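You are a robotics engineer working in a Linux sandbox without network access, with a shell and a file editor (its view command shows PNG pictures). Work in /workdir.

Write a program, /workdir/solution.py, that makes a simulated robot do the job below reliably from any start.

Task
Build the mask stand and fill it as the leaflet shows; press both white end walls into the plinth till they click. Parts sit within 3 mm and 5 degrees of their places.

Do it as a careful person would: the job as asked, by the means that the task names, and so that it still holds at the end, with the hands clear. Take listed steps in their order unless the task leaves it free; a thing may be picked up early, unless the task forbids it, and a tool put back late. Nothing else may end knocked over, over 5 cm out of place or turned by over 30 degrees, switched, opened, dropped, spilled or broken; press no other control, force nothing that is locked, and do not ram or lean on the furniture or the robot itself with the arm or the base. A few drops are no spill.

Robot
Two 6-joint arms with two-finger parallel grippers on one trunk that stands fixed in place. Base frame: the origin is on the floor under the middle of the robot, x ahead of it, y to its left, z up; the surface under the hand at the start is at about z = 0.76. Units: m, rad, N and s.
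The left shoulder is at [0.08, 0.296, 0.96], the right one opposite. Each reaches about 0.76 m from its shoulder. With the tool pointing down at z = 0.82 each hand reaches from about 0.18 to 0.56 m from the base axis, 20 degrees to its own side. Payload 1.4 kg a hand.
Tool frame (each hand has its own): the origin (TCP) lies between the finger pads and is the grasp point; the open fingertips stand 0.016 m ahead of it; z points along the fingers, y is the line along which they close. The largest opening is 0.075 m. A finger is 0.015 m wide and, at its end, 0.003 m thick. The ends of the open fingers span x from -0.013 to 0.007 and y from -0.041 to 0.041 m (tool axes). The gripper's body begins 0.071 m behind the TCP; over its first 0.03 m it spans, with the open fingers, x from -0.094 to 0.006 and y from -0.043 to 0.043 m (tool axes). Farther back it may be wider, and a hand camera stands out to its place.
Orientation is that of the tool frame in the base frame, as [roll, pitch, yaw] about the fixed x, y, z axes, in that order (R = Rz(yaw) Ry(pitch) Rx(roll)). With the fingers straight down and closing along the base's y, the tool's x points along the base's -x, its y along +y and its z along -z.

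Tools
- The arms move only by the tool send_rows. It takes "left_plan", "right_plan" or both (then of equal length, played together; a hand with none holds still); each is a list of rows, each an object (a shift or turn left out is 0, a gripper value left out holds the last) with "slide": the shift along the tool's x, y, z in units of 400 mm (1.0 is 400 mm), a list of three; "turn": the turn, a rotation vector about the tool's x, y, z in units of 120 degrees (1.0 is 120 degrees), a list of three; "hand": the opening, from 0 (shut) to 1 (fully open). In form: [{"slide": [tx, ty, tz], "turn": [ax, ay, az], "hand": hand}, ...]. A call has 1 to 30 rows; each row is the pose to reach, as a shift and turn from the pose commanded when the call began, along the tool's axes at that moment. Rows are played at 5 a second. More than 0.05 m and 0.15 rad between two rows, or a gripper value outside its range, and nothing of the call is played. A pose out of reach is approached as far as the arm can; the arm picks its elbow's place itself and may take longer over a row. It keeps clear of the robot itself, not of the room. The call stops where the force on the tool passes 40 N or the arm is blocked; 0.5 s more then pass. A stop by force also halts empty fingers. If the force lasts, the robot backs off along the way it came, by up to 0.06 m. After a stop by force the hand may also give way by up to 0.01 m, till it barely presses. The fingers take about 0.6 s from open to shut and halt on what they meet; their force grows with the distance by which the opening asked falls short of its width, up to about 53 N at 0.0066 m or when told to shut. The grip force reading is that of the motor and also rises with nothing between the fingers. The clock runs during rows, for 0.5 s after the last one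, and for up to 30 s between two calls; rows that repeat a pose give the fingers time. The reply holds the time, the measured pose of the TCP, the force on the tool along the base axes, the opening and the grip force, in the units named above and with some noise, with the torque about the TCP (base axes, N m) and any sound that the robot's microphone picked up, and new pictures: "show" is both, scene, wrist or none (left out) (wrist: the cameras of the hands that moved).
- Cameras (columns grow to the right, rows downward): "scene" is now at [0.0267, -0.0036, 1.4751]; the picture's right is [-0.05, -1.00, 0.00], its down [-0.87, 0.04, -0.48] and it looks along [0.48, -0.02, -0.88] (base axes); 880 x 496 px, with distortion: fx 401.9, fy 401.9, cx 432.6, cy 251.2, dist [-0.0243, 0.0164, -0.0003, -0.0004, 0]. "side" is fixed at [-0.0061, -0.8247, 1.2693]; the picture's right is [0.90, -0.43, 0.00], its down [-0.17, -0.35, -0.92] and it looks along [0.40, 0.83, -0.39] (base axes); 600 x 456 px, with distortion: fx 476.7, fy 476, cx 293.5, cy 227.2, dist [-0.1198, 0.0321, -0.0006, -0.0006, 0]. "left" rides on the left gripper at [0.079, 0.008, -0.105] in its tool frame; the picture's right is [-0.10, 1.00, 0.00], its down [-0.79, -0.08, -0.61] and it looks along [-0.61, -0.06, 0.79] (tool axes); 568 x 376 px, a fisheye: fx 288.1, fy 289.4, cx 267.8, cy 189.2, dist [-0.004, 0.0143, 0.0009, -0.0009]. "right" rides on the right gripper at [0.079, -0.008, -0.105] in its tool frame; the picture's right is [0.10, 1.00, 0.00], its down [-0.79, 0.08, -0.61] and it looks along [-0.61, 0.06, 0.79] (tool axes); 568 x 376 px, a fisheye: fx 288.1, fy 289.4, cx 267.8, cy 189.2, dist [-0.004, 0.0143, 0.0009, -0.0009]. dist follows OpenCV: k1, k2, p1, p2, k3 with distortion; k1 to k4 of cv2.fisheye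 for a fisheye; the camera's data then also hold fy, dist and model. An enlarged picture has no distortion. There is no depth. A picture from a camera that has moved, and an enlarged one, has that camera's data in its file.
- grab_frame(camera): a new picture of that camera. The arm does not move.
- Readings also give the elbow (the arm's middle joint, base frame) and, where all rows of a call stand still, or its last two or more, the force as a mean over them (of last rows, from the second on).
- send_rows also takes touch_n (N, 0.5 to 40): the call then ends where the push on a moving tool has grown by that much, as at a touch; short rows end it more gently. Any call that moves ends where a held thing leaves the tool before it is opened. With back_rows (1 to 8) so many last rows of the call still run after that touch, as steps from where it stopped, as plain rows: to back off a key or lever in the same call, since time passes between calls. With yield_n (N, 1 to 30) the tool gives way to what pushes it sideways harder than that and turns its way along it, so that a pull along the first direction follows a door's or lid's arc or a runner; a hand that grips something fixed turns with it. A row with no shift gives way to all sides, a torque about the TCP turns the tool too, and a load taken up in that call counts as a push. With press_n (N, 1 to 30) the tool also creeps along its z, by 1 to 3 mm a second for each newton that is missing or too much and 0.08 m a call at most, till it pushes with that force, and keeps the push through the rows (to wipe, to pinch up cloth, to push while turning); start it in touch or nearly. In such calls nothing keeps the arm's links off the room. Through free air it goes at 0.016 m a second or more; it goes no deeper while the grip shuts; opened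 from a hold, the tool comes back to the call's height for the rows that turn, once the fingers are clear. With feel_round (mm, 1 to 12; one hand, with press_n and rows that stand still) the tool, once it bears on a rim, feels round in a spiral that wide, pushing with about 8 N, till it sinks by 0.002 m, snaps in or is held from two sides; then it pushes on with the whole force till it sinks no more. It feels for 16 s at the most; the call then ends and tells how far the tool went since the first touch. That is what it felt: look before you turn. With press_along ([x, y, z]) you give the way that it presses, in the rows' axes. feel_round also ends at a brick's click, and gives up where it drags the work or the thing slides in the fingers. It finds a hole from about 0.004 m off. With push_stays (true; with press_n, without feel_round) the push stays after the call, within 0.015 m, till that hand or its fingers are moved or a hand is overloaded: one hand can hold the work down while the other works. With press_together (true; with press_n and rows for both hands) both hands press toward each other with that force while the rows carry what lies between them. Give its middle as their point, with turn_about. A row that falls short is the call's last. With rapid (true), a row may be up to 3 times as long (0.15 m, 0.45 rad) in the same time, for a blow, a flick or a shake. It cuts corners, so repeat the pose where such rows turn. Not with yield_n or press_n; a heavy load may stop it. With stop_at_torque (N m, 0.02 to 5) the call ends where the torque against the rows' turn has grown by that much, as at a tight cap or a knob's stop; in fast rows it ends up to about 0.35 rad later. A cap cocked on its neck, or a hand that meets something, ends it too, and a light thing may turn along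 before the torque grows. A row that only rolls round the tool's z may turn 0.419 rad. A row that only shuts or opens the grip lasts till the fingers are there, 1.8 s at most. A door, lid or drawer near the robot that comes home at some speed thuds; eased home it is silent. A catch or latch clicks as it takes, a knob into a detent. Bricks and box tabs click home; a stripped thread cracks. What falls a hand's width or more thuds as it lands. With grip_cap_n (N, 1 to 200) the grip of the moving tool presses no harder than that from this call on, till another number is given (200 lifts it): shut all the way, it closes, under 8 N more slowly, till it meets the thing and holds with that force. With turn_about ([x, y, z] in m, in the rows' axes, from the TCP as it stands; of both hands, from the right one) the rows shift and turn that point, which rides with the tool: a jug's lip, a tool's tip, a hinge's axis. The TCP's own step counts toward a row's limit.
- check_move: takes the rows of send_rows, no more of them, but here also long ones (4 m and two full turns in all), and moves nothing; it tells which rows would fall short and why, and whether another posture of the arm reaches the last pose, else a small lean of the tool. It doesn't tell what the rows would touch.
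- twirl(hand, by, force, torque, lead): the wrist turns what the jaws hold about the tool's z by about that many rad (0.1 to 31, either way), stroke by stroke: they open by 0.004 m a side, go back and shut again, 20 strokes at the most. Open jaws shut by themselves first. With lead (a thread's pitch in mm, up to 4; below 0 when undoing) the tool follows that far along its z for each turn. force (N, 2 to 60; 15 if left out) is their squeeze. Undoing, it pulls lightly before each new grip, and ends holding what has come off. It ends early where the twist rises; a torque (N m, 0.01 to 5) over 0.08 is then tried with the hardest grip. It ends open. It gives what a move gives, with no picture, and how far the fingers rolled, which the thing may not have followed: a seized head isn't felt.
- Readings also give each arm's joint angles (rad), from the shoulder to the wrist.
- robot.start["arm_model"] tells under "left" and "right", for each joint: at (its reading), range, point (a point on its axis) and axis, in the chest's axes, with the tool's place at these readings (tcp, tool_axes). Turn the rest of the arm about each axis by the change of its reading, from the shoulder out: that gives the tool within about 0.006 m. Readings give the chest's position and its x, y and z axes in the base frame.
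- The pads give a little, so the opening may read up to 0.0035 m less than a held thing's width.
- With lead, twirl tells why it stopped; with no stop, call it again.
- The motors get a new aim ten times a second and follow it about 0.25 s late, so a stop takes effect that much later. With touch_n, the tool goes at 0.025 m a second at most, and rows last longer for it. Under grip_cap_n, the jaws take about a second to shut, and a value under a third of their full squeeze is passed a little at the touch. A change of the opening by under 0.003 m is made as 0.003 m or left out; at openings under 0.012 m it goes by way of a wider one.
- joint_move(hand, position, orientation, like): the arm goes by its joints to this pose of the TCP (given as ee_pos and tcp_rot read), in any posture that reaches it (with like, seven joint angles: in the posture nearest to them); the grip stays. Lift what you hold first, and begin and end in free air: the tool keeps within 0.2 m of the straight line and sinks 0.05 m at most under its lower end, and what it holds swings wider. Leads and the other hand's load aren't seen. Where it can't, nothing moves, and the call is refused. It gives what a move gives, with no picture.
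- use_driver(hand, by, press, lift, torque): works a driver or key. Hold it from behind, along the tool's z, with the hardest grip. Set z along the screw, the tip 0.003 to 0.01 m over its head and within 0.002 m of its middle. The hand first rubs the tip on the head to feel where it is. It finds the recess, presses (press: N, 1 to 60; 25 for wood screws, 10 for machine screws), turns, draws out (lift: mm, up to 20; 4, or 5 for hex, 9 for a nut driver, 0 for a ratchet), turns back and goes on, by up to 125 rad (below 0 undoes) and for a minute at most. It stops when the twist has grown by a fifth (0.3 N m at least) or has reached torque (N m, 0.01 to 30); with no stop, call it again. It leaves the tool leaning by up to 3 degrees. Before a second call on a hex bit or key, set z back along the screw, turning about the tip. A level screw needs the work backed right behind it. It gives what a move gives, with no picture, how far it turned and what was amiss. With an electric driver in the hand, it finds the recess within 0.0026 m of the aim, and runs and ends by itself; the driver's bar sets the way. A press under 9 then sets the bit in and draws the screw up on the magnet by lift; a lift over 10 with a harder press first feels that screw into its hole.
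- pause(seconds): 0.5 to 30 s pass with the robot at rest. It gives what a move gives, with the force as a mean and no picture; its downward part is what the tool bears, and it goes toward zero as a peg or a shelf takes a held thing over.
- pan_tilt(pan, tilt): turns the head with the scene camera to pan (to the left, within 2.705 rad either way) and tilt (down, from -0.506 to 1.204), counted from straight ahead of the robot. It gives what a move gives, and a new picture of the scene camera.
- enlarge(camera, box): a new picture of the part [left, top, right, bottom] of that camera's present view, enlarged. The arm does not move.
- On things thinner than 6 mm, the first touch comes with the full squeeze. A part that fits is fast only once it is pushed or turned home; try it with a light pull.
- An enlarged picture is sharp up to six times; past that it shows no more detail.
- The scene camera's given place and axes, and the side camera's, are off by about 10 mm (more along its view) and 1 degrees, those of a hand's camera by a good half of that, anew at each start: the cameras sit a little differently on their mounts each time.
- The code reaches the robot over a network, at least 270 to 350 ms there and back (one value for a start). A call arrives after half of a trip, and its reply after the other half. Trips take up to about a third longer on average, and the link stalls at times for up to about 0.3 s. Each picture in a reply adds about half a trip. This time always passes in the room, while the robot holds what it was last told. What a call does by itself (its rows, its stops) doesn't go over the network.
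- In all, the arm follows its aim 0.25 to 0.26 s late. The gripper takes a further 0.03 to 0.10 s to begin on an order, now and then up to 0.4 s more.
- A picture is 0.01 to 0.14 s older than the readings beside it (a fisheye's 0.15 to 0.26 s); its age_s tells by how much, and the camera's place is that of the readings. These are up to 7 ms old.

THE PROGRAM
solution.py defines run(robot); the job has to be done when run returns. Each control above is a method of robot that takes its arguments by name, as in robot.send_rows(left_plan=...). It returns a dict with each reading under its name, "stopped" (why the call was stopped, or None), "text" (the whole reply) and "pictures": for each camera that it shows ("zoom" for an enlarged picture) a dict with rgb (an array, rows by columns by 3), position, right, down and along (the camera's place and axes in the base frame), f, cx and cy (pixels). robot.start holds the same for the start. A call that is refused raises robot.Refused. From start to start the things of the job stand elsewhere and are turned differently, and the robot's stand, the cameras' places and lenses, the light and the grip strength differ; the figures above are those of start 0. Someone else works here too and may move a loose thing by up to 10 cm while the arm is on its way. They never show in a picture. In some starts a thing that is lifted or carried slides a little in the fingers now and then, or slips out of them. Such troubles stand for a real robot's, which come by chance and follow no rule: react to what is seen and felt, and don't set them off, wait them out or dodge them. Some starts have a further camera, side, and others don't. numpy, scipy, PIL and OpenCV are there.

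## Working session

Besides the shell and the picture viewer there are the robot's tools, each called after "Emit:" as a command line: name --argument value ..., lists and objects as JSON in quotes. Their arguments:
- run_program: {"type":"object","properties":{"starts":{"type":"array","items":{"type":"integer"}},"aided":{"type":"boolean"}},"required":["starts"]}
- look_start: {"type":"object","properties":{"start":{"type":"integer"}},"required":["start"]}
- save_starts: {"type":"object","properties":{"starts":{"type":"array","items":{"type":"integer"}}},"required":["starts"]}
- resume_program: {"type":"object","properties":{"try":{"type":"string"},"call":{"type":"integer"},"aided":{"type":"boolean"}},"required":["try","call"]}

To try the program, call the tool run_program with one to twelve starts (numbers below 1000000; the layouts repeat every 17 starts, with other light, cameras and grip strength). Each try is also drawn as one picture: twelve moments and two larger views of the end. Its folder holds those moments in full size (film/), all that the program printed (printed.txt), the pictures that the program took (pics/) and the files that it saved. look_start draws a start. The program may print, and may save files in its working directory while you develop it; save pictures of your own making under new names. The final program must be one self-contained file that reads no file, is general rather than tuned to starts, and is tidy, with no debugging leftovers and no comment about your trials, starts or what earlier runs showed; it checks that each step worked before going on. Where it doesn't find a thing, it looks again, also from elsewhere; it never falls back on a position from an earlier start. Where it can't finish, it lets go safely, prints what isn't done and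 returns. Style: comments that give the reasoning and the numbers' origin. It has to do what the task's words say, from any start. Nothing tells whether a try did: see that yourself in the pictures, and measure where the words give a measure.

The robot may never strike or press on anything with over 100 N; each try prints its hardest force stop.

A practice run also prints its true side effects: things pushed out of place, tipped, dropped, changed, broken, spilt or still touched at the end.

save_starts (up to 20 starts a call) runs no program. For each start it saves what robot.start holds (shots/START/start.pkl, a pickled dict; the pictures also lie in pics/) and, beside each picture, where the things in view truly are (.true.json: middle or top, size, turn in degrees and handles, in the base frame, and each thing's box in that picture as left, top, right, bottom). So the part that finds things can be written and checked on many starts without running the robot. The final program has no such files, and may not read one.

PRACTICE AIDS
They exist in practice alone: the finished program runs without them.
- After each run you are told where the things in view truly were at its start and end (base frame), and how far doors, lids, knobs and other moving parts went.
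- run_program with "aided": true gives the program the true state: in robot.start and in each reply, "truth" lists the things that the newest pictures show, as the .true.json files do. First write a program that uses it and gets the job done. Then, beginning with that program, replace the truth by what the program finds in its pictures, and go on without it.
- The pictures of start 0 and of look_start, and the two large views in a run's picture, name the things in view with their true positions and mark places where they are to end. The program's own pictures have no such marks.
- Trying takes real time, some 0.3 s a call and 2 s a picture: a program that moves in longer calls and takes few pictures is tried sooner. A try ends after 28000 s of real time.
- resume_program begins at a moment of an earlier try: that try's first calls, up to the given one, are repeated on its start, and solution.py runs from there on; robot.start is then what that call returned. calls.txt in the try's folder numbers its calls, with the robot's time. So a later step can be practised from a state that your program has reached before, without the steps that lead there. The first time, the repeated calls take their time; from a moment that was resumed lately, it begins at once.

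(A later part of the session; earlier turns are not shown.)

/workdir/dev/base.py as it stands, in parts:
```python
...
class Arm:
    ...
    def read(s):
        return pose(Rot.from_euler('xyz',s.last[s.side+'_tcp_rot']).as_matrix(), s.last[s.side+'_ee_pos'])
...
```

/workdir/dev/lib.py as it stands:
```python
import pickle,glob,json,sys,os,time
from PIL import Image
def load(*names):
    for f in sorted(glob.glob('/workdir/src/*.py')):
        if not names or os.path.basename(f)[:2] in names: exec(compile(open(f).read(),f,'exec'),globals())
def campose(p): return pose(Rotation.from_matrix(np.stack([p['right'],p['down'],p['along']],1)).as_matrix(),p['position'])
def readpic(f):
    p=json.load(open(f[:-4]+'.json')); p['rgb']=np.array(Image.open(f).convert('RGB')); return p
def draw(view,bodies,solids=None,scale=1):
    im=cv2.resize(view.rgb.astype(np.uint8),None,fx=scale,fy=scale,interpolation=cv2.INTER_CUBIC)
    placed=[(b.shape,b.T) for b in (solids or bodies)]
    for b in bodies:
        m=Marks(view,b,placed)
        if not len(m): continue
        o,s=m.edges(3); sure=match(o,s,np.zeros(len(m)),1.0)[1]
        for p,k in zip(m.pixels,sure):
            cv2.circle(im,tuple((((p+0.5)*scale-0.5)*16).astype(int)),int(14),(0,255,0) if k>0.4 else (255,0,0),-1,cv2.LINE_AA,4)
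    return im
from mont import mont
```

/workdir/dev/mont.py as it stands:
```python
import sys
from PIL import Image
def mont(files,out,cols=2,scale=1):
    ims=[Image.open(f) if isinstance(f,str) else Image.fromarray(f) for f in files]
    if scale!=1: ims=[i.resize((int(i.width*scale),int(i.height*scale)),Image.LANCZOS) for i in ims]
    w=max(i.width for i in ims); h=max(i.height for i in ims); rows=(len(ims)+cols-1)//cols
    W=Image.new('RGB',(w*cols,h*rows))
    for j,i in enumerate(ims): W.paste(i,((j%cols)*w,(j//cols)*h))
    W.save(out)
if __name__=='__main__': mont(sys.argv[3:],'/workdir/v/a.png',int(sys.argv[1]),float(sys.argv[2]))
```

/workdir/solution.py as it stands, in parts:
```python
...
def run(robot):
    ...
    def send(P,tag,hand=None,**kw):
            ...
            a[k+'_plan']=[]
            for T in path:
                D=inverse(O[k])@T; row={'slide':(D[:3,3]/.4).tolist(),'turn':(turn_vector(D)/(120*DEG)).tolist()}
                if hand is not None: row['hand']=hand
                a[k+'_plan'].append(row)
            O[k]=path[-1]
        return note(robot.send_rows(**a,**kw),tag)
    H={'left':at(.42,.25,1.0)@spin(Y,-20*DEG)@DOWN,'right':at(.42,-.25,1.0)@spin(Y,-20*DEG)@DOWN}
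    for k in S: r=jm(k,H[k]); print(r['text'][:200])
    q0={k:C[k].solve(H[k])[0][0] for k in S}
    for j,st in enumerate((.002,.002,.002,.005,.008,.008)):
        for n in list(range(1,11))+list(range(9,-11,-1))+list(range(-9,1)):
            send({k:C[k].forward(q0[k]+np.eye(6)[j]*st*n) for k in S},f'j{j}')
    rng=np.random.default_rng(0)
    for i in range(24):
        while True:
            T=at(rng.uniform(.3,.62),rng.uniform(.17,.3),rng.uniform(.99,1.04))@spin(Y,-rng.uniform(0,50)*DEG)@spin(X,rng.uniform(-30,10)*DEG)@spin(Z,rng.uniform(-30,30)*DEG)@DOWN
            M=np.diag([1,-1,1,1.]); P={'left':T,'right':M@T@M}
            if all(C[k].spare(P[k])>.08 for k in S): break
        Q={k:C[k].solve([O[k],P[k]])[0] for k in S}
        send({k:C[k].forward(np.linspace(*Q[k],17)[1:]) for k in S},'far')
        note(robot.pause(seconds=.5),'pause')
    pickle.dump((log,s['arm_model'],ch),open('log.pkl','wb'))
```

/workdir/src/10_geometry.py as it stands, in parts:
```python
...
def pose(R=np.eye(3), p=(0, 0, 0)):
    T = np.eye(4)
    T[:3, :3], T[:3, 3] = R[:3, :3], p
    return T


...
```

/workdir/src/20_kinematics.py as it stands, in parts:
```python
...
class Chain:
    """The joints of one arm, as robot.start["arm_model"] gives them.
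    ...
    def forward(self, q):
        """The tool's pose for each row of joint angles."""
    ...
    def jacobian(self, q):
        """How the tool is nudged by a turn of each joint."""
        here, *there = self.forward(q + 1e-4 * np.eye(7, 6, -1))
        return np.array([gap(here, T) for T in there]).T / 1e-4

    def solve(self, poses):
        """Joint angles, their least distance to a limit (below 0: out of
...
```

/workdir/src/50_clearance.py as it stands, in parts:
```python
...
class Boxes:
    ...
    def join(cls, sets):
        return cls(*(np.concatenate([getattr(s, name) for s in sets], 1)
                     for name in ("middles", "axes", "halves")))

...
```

Emit:
run_program --starts '[6,14]'

```text
start 6: the program ran to its end; ended at 396 s after 290 calls; force stops 0; side effects: none; picture: runs/007_start6/film.png
truly, at the start (base frame, m): green panel middle [0.35, 0.217, 0.794], turned -90.0 degrees; orange panel middle [0.405, 0.217, 0.8], turned -90.0 degrees; blue panel middle [0.46, 0.217, 0.806], turned -90.0 degrees; yellow mask bundle middle [0.527, 0.175, 0.813], turned 85.0 degrees; blue mask bundle middle [0.587, 0.215, 0.817], turned -90.0 degrees; header rail middle [0.553, -0.051, 0.793], turned -86.0 degrees; grooved end wall middle [0.405, -0.21, 0.836], turned -90.0 degrees; grooved end wall middle [0.405, -0.295, 0.836], turned -90.0 degrees; mask stand plinth middle [0.425, -0.03, 0.782], turned -90.0 degrees; wet wipe pack middle [0.384, 0.488, 0.785], turned -40.0 degrees; grey parts board middle [0.465, -0.02, 0.773], turned -90.0 degrees; travel wipe sachet middle [0.403, 0.538, 0.815], turned -78.0 degrees; wet wipe pack middle [0.552, 0.509, 0.836], turned -7.0 degrees; kitchen scale tare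 button middle [0.604, -0.555, 0.779], slid to -0.0 (shut 0.0, open 0.002); wet wipe pack middle [0.464, 0.559, 0.785], turned -37.0 degrees
truly, at the end (base frame, m): green panel middle [0.35, 0.217, 0.794], turned -90.0 degrees; orange panel middle [0.405, 0.217, 0.8], turned -90.0 degrees; blue panel middle [0.46, 0.217, 0.806], turned -90.0 degrees; yellow mask bundle middle [0.527, 0.175, 0.813], turned 85.0 degrees; blue mask bundle middle [0.587, 0.215, 0.817], turned -90.0 degrees; header rail middle [0.553, -0.051, 0.793], turned -86.0 degrees; grooved end wall middle [0.405, -0.21, 0.836], turned -90.0 degrees; grooved end wall middle [0.405, -0.295, 0.836], turned -90.0 degrees; mask stand plinth middle [0.425, -0.03, 0.782], turned -90.0 degrees; grey parts board middle [0.465, -0.02, 0.773], turned -90.0 degrees; wet wipe pack middle [0.552, 0.509, 0.836], turned -7.0 degrees; wet wipe pack middle [0.384, 0.488, 0.785], turned -40.0 degrees; mask stand leaflet middle [0.803, -0.079, 0.893], turned -91.0 degrees; travel wipe sachet middle [0.403, 0.538, 0.815], turned -78.0 degrees; wet wipe pack middle [0.658, 0.462, 0.785], turned -4.0 degrees; wet wipe pack middle [0.642, 0.565, 0.876], turned -88.0 degrees
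truly, parts that move: kitchen scale tare button slides from 0 (shut) to 2 (open) mm: -0 at the start, -0 to -0 on the way, -0 at the end
time: 1.0
left_ee_pos: [0.4151, 0.2476, 0.9977]
left_tcp_rot: [-3.135, 0.331, -3.141]
left_contact_force: [0.1, -1.1, 1.4]
left_ft_torque: [-0.02, 0.08, 0.05]
left_gripper_width: 0.075
left_grip_force
time: 2.5
left_ee_pos: [0.4152, 0.2478, 0.9976]
left_tcp_rot: [-3.135, 0.331, -3.141]
left_contact_force: [-0.4, 0.5, -0.2]
left_ft_torque: [-0.06, 0.04, 0.01]
left_gripper_width: 0.075
left_grip_forc

start 14: the program ran to its end; ended at 376 s after 290 calls; force stops 0; side effects: none; picture: runs/007_start14/film.png
truly, at the start (base frame, m): green panel middle [0.25, 0.218, 0.794], turned -90.0 degrees; orange panel middle [0.305, 0.217, 0.8], turned -90.0 degrees; blue panel middle [0.36, 0.217, 0.806], turned -90.0 degrees; yellow mask bundle middle [0.5, 0.268, 0.813], turned 83.0 degrees; blue mask bundle middle [0.489, 0.08, 0.817], turned 75.0 degrees; header rail middle [0.409, -0.333, 0.793], turned -85.0 degrees; grooved end wall middle [0.305, -0.21, 0.836], turned -90.0 degrees; grooved end wall middle [0.333, -0.294, 0.836], turned -89.0 degrees; mask stand plinth middle [0.325, -0.03, 0.782], turned -90.0 degrees; grey parts board middle [0.365, -0.02, 0.773], turned -90.0 degrees; wet wipe pack middle [0.284, 0.488, 0.785], turned -40.0 degrees; travel wipe sachet middle [0.303, 0.538, 0.815], turned -78.0 degrees; wet wipe pack middle [0.452, 0.509, 0.836], turned -7.0 degrees
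truly, at the end (base frame, m): green panel middle [0.25, 0.218, 0.794], turned -90.0 degrees; orange panel middle [0.305, 0.217, 0.8], turned -90.0 degrees; blue panel middle [0.36, 0.217, 0.806], turned -90.0 degrees; yellow mask bundle middle [0.5, 0.268, 0.813], turned 83.0 degrees; blue mask bundle middle [0.489, 0.08, 0.817], turned 75.0 degrees; header rail middle [0.409, -0.333, 0.793], turned -85.0 degrees; grooved end wall middle [0.305, -0.21, 0.836], turned -90.0 degrees; grooved end wall middle [0.333, -0.294, 0.836], turned -89.0 degrees; mask stand plinth middle [0.325, -0.03, 0.782], turned -90.0 degrees; grey parts board middle [0.365, -0.02, 0.773], turned -90.0 degrees; mask stand leaflet middle [0.733, -0.027, 0.893], turned -90.0 degrees; wet wipe pack middle [0.452, 0.509, 0.836], turned -7.0 degrees; wet wipe pack middle [0.558, 0.462, 0.785], turned -4.0 degrees; wet wipe pack middle [0.542, 0.565, 0.876], turned -87.0 degrees; wet wipe pack middle [0.284, 0.488, 0.785], turned -40.0 degrees; kitchen scale middle [0.59, -0.5, 0.769], turned -90.0 degrees
truly, parts that move: kitchen scale tare button slides from 0 (shut) to 2 (open) mm: -0 at the start, -0 to -0 on the way, -0 at the end
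time: 1.1
left_ee_pos: [0.4161, 0.2482, 1.0012]
left_tcp_rot: [-3.133, 0.342, -3.138]
left_contact_force: [-5.2, 1.2, -2.2]
left_ft_torque: [0.02, 0.03, 0.05]
left_gripper_width: 0.075
left_grip_force
time: 2.5
left_ee_pos: [0.4165, 0.2481, 1.0016]
left_tcp_rot: [-3.134, 0.344, -3.14]
left_contact_force: [-2.5, 0.0, -1.1]
left_ft_torque: [-0.02, 0.03, -0.04]
left_gripper_width: 0.075
left_grip_forc
```

```bash
cd /workdir/dev; cat > t9.py <<'E'
import lib; lib.load('10','20')
from lib import *
np.set_printoptions(precision=1,suppress=True,linewidth=220)
rd=lambda r,k:pose(Rotation.from_euler('xyz',r[k+'_tcp_rot']).as_matrix(),r[k+'_ee_pos'])
for st in (6,14):
    log,M,ch=pickle.load(open(f'/workdir/runs/007_start{st}/log.pkl','rb'))
    for k in ('left','right'):
        C=Chain(M[k],ch); L=log[2:]
        qo=C.solve([o[k] for t,o,r in L])[0]; qr=C.solve([rd(r,k) for t,o,r in L])[0]; qj=np.array([np.array(r[k+'_joint angles'])[C.USED] for t,o,r in L])
        tags=np.array([t for t,o,r in L]); print(st,k,'ik-vs-reading mrad',(qr-qj).mean(0)*1e3,(qr-qj).std(0)*1e3)
        if k=='right':
          for j in range(6):
            m=tags==f'j{j}'; print(j,' '.join('%d'%x for x in np.round((qj[m,j]-qo[0,j])*1e3)))
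        f=np.flatnonzero(tags=='far')[1:]; d=np.sign(qo[f]-qo[f-1]); lag=(qo[f+1]-qj[f+1])*1e3
        for j in range(6):
            big=abs(qo[f,j]-qo[f-1,j])>.04
            A=np.c_[np.ones(big.sum()),d[big,j]]; x=np.linalg.lstsq(A,lag[big,j],rcond=None)[0]; print('  j',j,'sag,fric',x,'res %.1f'%(lag[big,j]-A@x).std(),'creep %.1f'%(1e3*abs(qj[f+1,j]-qj[f,j]).mean()),end=';')
        print()
E
python3 t9.py
```

```text
6 left ik-vs-reading mrad [-0.5  0.4  0.7 -0.7 -0.3 -0.2] [0.7 1.  1.2 1.2 0.9 0.9]
  j 0 sag,fric [-0.6  4.2] res 2.9 creep 0.2;  j 1 sag,fric [ 3.3 10.9] res 4.6 creep 0.5;  j 2 sag,fric [1.5 8.6] res 5.5 creep 1.1;  j 3 sag,fric [-6.  12.8] res 3.5 creep 0.7;  j 4 sag,fric [-0.9  9. ] res 2.9 creep 0.5;  j 5 sag,fric [0.  8.9] res 2.4 creep 0.3;
6 right ik-vs-reading mrad [ 0.3  0.9 -0.4 -0.2 -0.1  0.2] [0.7 0.9 1.3 1.2 0.9 0.8]
0 -3 -1 -1 1 2 2 4 4 9 9 9 9 8 6 8 6 6 4 2 2 -1 -1 -3 -5 -6 -6 -10 -12 -13 -17 -15 -15 -15 -13 -13 -12 -12 -10 -8 -6
1 -6 -6 -6 -6 -1 -1 -1 -1 -1 -1 6 6 6 6 6 6 6 6 6 6 6 6 4 4 4 4 4 4 -3 -3 -3 -3 -4 -4 -3 -4 -4 -3 -3 -4
2 3 3 10 10 10 15 15 15 20 20 20 20 20 20 20 19 17 17 13 13 8 8 6 -2 -6 -6 -6 -6 -8 -8 -9 -8 -9 -9 -9 -8 -4 -4 -4 -4
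3 0 7 7 10 10 12 22 22 22 36 36 35 36 35 33 29 22 22 21 17 12 7 1 -4 -11 -16 -23 -28 -35 -35 -35 -37 -37 -34 -34 -34 -25 -18 -18 -13
4 3 5 12 26 26 42 50 57 57 68 68 66 62 57 45 40 31 26 12 12 3 -11 -11 -23 -33 -37 -49 -60 -63 -75 -72 -70 -63 -53 -53 -44 -33 -21 -21 -9
5 2 12 12 21 28 40 51 59 68 68 70 70 61 54 46 40 32 23 18 11 2 -9 -19 -24 -35 -42 -49 -59 -66 -77 -73 -70 -59 -59 -49 -38 -26 -26 -14 -5
  j 0 sag,fric [-1.  4.] res 3.5 creep 0.4;  j 1 sag,fric [ 2.1 12.5] res 4.6 creep 0.3;  j 2 sag,fric [ 3.9 10.5] res 5.2 creep 0.4;  j 3 sag,fric [-8.4 13.5] res 3.6 creep 0.3;  j 4 sag,fric [-0.4  9.2] res 3.5 creep 0.3;  j 5 sag,fric [-0.6  6.7] res 2.8 creep 0.2;
14 left ik-vs-reading mrad [ 0.1  0.5 -0.3 -0.1  0.1  0.4] [0.7 0.9 1.1 1.1 0.9 1. ]
  j 0 sag,fric [-0.7  5.4] res 3.2 creep 0.5;  j 1 sag,fric [ 3.8 12.1] res 4.4 creep 0.4;  j 2 sag,fric [ 1.7 11. ] res 6.2 creep 0.6;  j 3 sag,fric [-7.  13.3] res 5.1 creep 0.3;  j 4 sag,fric [0.1 8.3] res 2.9 creep 0.4;  j 5 sag,fric [-0.   8.4] res 3.9 creep 0.3;
14 right ik-vs-reading mrad [ 0.2  1.1 -1.   0.2  0.   0.1] [0.7 0.9 1.3 1.1 0.9 1. ]
0 1 1 2 4 6 6 9 13 11 11 11 11 8 8 8 8 8 6 2 2 1 -1 -3 -6 -8 -10 -12 -15 -15 -17 -19 -17 -17 -17 -15 -15 -13 -12 -10 -8
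1 6 6 6 6 6 6 6 6 8 8 8 8 6 8 8 8 8 6 6 6 6 6 3 3 3 3 -1 -1 -1 -1 -1 -1 -1 -1 -1 -1 -1 1 -1 1
2 0 7 7 9 9 13 14 16 18 23 23 23 23 23 23 13 11 6 6 4 6 4 2 -1 -1 -1 -7 -7 -7 -8 -8 -8 -7 -8 -8 -8 -1 -1 -1 -1
3 0 0 0 11 11 21 21 28 28 41 41 41 41 39 39 30 30 20 18 7 7 0 0 -5 -14 -21 -21 -26 -33 -38 -42 -40 -42 -38 -38 -29 -29 -15 -14 -14
4 0 14 12 21 29 38 43 52 57 66 66 66 61 57 45 47 35 22 24 8 8 -7 -11 -23 -32 -42 -42 -51 -60 -67 -67 -65 -60 -58 -47 -44 -35 -25 -18 -9
5 1 12 20 27 33 43 52 59 67 74 73 69 62 59 52 36 31 22 17 8 3 -13 -20 -25 -32 -41 -48 -55 -65 -69 -69 -67 -67 -58 -48 -41 -30 -22 -11 -4
  j 0 sag,fric [-0.5  3.7] res 2.2 creep 0.1;  j 1 sag,fric [ 3.3 12.3] res 3.8 creep 0.3;  j 2 sag,fric [ 1.7 11.2] res 6.2 creep 0.3;  j 3 sag,fric [-6.6 12.7] res 5.0 creep 0.6;  j 4 sag,fric [ 0.  10.4] res 2.4 creep 0.6;  j 5 sag,fric [-1.5  7.8] res 3.2 creep 0.0;
```

```bash
cd /workdir; python3 - <<'E'
s=open('solution.py').read().split("    q0={k")[0]
s+='''    q0={k:C[k].solve(H[k])[0][0] for k in S}
    d=np.array([4.5,12,10.5,13,9,8])*1e-3; sag=np.array([0,3,2,-7,0,0])*1e-3
    rng=np.random.default_rng(0)
    alt=lambda n:(-1.)**np.arange(n)
    pats={'none':[],'a4':alt(12)*np.linspace(4,.5,12),'a3':alt(8)*np.linspace(3,.5,8),'a2':alt(8)*np.linspace(2,1,8),'p2':np.repeat(alt(8)*np.linspace(2,.5,8),2)}
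    for name,p in pats.items():
        for i in range(8):
            off=rng.choice([-1,1],6)*d*3
            send({k:C[k].forward([q0[k]+off]*3+[q0[k]]*2+[q0[k]+a*d for a in p]+[q0[k]]) for k in S},name)
    last=log[-1][2]
    for a in (1.2,1.6,2,2.5,3):
        for i in range(10):
            sg=rng.choice([-1,1],6)
            q={k:C[k].solve(rd(last,k))[0][0]+sag for k in S}
            last=send({k:C[k].forward([q[k],q[k]+sg*a*d,q[k]]) for k in S},('pulse',a,sg))
    pickle.dump((log,s['arm_model'],ch),open('log.pkl','wb'))
'''
s=s.replace("; print(r['text'][:200])","")
open('solution.py','w').write(s)
E
```

```text
(no output)
```

Emit:
run_program --starts '[6]'

```text
start 6: the program crashed; ended at 20 s after 11 calls; force stops 0; side effects: none; picture: runs/008_start6/film.png
truly, at the start (base frame, m): green panel middle [0.35, 0.217, 0.794], turned -90.0 degrees; orange panel middle [0.405, 0.217, 0.8], turned -90.0 degrees; blue panel middle [0.46, 0.217, 0.806], turned -90.0 degrees; yellow mask bundle middle [0.527, 0.175, 0.813], turned 85.0 degrees; blue mask bundle middle [0.587, 0.215, 0.817], turned -90.0 degrees; header rail middle [0.553, -0.051, 0.793], turned -86.0 degrees; grooved end wall middle [0.405, -0.21, 0.836], turned -90.0 degrees; grooved end wall middle [0.405, -0.295, 0.836], turned -90.0 degrees; mask stand plinth middle [0.425, -0.03, 0.782], turned -90.0 degrees; wet wipe pack middle [0.384, 0.488, 0.785], turned -40.0 degrees; grey parts board middle [0.465, -0.02, 0.773], turned -90.0 degrees; travel wipe sachet middle [0.403, 0.538, 0.815], turned -78.0 degrees; wet wipe pack middle [0.552, 0.509, 0.836], turned -7.0 degrees; kitchen scale tare button middle [0.604, -0.555, 0.779], slid to -0.0 (shut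 0.0, open 0.002); wet wipe pack middle [0.464, 0.559, 0.785], turned -37.0 degrees
truly, at the end (base frame, m): green panel middle [0.35, 0.217, 0.794], turned -90.0 degrees; orange panel middle [0.405, 0.217, 0.8], turned -90.0 degrees; blue panel middle [0.46, 0.217, 0.806], turned -90.0 degrees; yellow mask bundle middle [0.527, 0.175, 0.813], turned 85.0 degrees; blue mask bundle middle [0.587, 0.215, 0.817], turned -90.0 degrees; header rail middle [0.553, -0.051, 0.793], turned -86.0 degrees; grooved end wall middle [0.405, -0.21, 0.836], turned -90.0 degrees; grooved end wall middle [0.405, -0.295, 0.836], turned -90.0 degrees; mask stand plinth middle [0.425, -0.03, 0.782], turned -90.0 degrees; wet wipe pack middle [0.384, 0.488, 0.785], turned -40.0 degrees; wet wipe pack middle [0.552, 0.509, 0.836], turned -7.0 degrees; grey parts board middle [0.465, -0.02, 0.773], turned -90.0 degrees; travel wipe sachet middle [0.403, 0.538, 0.815], turned -78.0 degrees; wet wipe pack middle [0.464, 0.559, 0.785], turned -37.0 degrees; wet wipe pack middle [0.658, 0.462, 0.785], turned -4.0 degrees; wet wipe pack middle [0.642, 0.565, 0.876], turned -88.0 degrees
truly, parts that move: kitchen scale tare button slides from 0 (shut) to 2 (open) mm: -0 at the start, -0 to -0 on the way, -0 at the end
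Traceback (most recent call last):
  File "solution.py", line 33, in run
    send({k:C[k].forward([q0[k]+off]*3+[q0[k]]*2+[q0[k]+a*d for a in p]+[q0[k]]) for k in S},name)
    ~~~~^^^^^^^^^^^^^^^^^^^^^^^^^^^^^^^^^^^^^^^^^^^^^^^^^^^^^^^^^^^^^^^^^^^^^^^^^^^^^^^^^^^^^^^^^^
  File "solution.py", line 22, in send
    return note(robot.send_rows(**a,**kw),tag)
                ~~~~~~~~~~~~~~~^^^^^^^^^^
Refused: row 7 steps farther than a row can; nothing moved
```

```bash
cd /workdir/dev; cat > t10.py <<'E'
exec(open('t9.py').read().split('for st')[0])
log,M,ch=pickle.load(open(f'/workdir/runs/008_start6/log.pkl','rb'))
import collections
R=collections.defaultdict(list)
for k in ('left','right'):
    C=Chain(M[k],ch)
    for (t0,o0,r0),(t,o,r) in zip(log[1:],log[2:]):
        qj=lambda r:np.array(r[k+'_joint angles'])[C.USED]
        if isinstance(t,str): R[k,t].append(np.r_[C.solve(o[k])[0][0]-qj(r),gap(o[k],rd(r,k))[:3]]*1e3)
        else: R[k,t[1]].append((qj(r)-qj(r0))*t[2]*1e3)
for k,v in R.items(): print(k,np.mean(v,0),np.std(v,0))
E
python3 t10.py
```

```text
Traceback (most recent call last):
  File "/workdir/dev/t10.py", line 2, in <module>
    log,M,ch=pickle.load(open(f'/workdir/runs/008_start6/log.pkl','rb'))
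                         ~~~~^^^^^^^^^^^^^^^^^^^^^^^^^^^^^^^^^^^^^^^^^^
FileNotFoundError: [Errno 2] No such file or directory: '/workdir/runs/008_start6/log.pkl'
```

```bash
cd /workdir; sed -i "s/'a4':alt(12)\*np.linspace(4,.5,12),/'a25':alt(16)*np.linspace(2.5,.5,16),/; s/q0\[k\]+a\*d for/q0[k]+a*d*[1,1,-1,1,1,1] for/; s/rng.choice(\[-1,1\],6)\*d\*3/rng.choice([-1,1],6)*d*2.5/" solution.py; sed -i 's/008_/009_/' dev/t10.py
```

```text
(no output)
```

Emit:
run_program --starts '[6]'

```text
start 6: the program ran to its end; ended at 238 s after 92 calls; force stops 0; side effects: none; picture: runs/009_start6/film.png
truly, at the start (base frame, m): green panel middle [0.35, 0.217, 0.794], turned -90.0 degrees; orange panel middle [0.405, 0.217, 0.8], turned -90.0 degrees; blue panel middle [0.46, 0.217, 0.806], turned -90.0 degrees; yellow mask bundle middle [0.527, 0.175, 0.813], turned 85.0 degrees; blue mask bundle middle [0.587, 0.215, 0.817], turned -90.0 degrees; header rail middle [0.553, -0.051, 0.793], turned -86.0 degrees; grooved end wall middle [0.405, -0.21, 0.836], turned -90.0 degrees; grooved end wall middle [0.405, -0.295, 0.836], turned -90.0 degrees; mask stand plinth middle [0.425, -0.03, 0.782], turned -90.0 degrees; wet wipe pack middle [0.384, 0.488, 0.785], turned -40.0 degrees; grey parts board middle [0.465, -0.02, 0.773], turned -90.0 degrees; travel wipe sachet middle [0.403, 0.538, 0.815], turned -78.0 degrees; wet wipe pack middle [0.552, 0.509, 0.836], turned -7.0 degrees; kitchen scale tare button middle [0.604, -0.555, 0.779], slid to -0.0 (shut 0.0, open 0.002); wet wipe pack middle [0.464, 0.559, 0.785], turned -37.0 degrees
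truly, at the end (base frame, m): green panel middle [0.35, 0.217, 0.794], turned -90.0 degrees; orange panel middle [0.405, 0.217, 0.8], turned -90.0 degrees; blue panel middle [0.46, 0.217, 0.806], turned -90.0 degrees; yellow mask bundle middle [0.527, 0.175, 0.813], turned 85.0 degrees; blue mask bundle middle [0.587, 0.215, 0.817], turned -90.0 degrees; header rail middle [0.553, -0.051, 0.793], turned -86.0 degrees; grooved end wall middle [0.405, -0.21, 0.836], turned -90.0 degrees; grooved end wall middle [0.405, -0.295, 0.836], turned -90.0 degrees; mask stand plinth middle [0.425, -0.03, 0.782], turned -90.0 degrees; grey parts board middle [0.465, -0.02, 0.773], turned -90.0 degrees; wet wipe pack middle [0.384, 0.488, 0.785], turned -40.0 degrees; wet wipe pack middle [0.552, 0.509, 0.836], turned -7.0 degrees; travel wipe sachet middle [0.403, 0.538, 0.815], turned -78.0 degrees; wet wipe pack middle [0.658, 0.462, 0.785], turned -4.0 degrees; wet wipe pack middle [0.464, 0.559, 0.785], turned -37.0 degrees; wet wipe pack middle [0.642, 0.565, 0.876], turned -88.0 degrees
truly, parts that move: kitchen scale tare button slides from 0 (shut) to 2 (open) mm: -0 at the start, -0 to -0 on the way, -0 at the end
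```

```bash
cd /workdir/dev; python3 t10.py
```

```text
('left', 'none') [ 0.1 -1.1  0.3 -2.5 -1.1 -1.3 -0.5  0.4 -0.5] [ 2.5 15.1  9.   8.4  6.1  6.5  2.   1.9  7.4]
('left', 'a25') [-1.4 -0.9 -1.3 -0.7  0.5 -0.7 -0.5 -0.2 -1.1] [1.4 2.2 3.2 2.6 1.  1.3 0.7 0.3 0.4]
('left', 'a3') [-0.7 -1.5 -2.6  0.7 -0.8  0.8 -0.4  0.2 -1.4] [2.  3.1 2.6 2.8 2.1 2.2 0.8 0.4 0.4]
('left', 'a2') [ 0.1 -0.8 -2.8  0.7  1.  -0.  -0.5  0.1 -1. ] [1.9 2.8 2.2 1.5 1.9 2.3 0.8 0.4 0.6]
('left', 'p2') [-1.6 -0.8 -2.5 -0.7 -0.1  0.3 -0.7  0.  -1.2] [1.3 2.4 2.6 2.1 1.2 1.5 0.8 0.4 0.5]
('left', 1.2) [-0.2  1.3  0.8  2.2  3.1  2.3] [1.7 2.8 4.5 4.  2.1 3.2]
('left', 1.6) [-0.4  1.6  3.3  4.7  3.   2.4] [1.4 2.6 5.1 6.7 1.3 1.9]
('left', 2) [-0.3  4.8  5.1  4.6  3.7  2.8] [0.9 4.2 3.4 6.1 1.7 1.8]
('left', 2.5) [1.3 7.9 9.7 9.4 3.6 4.1] [3.6 5.2 5.4 6.8 2.2 4. ]
('left', 3) [1.9 9.4 8.7 6.7 4.7 4.8] [0.8 6.2 3.8 7.2 1.5 2. ]
('right', 'none') [-0.4  1.7 -4.8 -1.6 -1.1 -0.9 -1.3 -0.2 -0.8] [ 2.5 13.1 11.6 10.7  7.2  5.6  2.5  1.5  6.9]
('right', 'a25') [ 0.1 -1.1 -3.   0.3 -1.   1.3 -0.4 -0.3 -1.4] [1.  2.5 2.  2.2 0.9 1.7 0.7 0.3 0.4]
('right', 'a3') [-0.4 -2.1 -1.8  0.3 -0.5  2.2 -0.1  0.  -1.3] [1.9 1.5 2.8 3.7 1.9 2.1 0.3 0.5 0.6]
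('right', 'a2') [-0.4 -2.8 -1.9 -0.1 -1.   0.7 -0.2 -0.2 -1.6] [1.2 1.2 2.2 2.4 0.9 1.5 0.6 0.3 0.4]
('right', 'p2') [-0.4 -1.8 -1.3 -0.3 -0.9 -0.  -0.1  0.1 -1. ] [1.6 1.7 3.  2.  0.9 2.2 0.3 0.4 0.5]
('right', 1.2) [-0.8  1.2  1.4  1.9  2.8  2.2] [2.2 1.1 4.1 4.2 1.5 2.4]
('right', 1.6) [0.5 3.  2.6 6.2 1.6 3. ] [1.4 3.1 3.5 4.3 2.2 2.5]
('right', 2) [0.9 4.2 4.5 3.9 2.7 2.3] [2.2 2.8 6.4 5.6 1.7 2.6]
('right', 2.5) [ 0.4  6.2  7.5 11.4  4.2  3.9] [2.2 5.2 6.2 7.7 2.4 2.9]
('right', 3) [1.4 8.9 7.9 5.8 5.6 4.3] [2.  4.8 8.  7.9 1.6 3. ]
```

```bash
cd /workdir/dev; cat > t11.py <<'E'
exec(open('t9.py').read().split('for st')[0])
for st in (6,14):
  log,M,ch=pickle.load(open(f'/workdir/runs/007_start{st}/log.pkl','rb'))
  for k in ('left','right'):
    C=Chain(M[k],ch); A=[];B=[];G=[]
    for t,o,r in log[2:]:
        q=np.array(r[k+'_joint angles'])[C.USED]; w=np.r_[r[k+'_contact_force'],r[k+'_ft_torque']]
        A.append(C.solve(o[k])[0][0]-q); B.append(C.jacobian(q).T@w); G.append(t)
    A=np.array(A);B=np.array(B)
    print(st,k,[ '%.0f(%.2f)'%(np.polyfit(A[:,j],B[:,j],1)[0],np.corrcoef(A[:,j],B[:,j])[0,1]) for j in range(6)],B.std(0).round(2).tolist())
E
python3 t11.py
```

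```text
6 left ['-15(-0.21)', '13(0.27)', '-63(-0.57)', '8(0.15)', '-2(-0.13)', '-5(-0.51)'] [0.23, 0.32, 0.63, 0.43, 0.1, 0.05]
6 right ['-18(-0.24)', '8(0.21)', '-50(-0.58)', '7(0.14)', '-2(-0.11)', '-4(-0.37)'] [0.24, 0.3, 0.61, 0.43, 0.1, 0.04]
14 left ['-18(-0.25)', '13(0.29)', '-57(-0.56)', '13(0.24)', '-3(-0.16)', '-4(-0.44)'] [0.23, 0.31, 0.62, 0.42, 0.1, 0.05]
14 right ['-21(-0.28)', '11(0.27)', '-56(-0.53)', '17(0.30)', '-3(-0.18)', '-4(-0.39)'] [0.22, 0.29, 0.63, 0.44, 0.09, 0.05]
```

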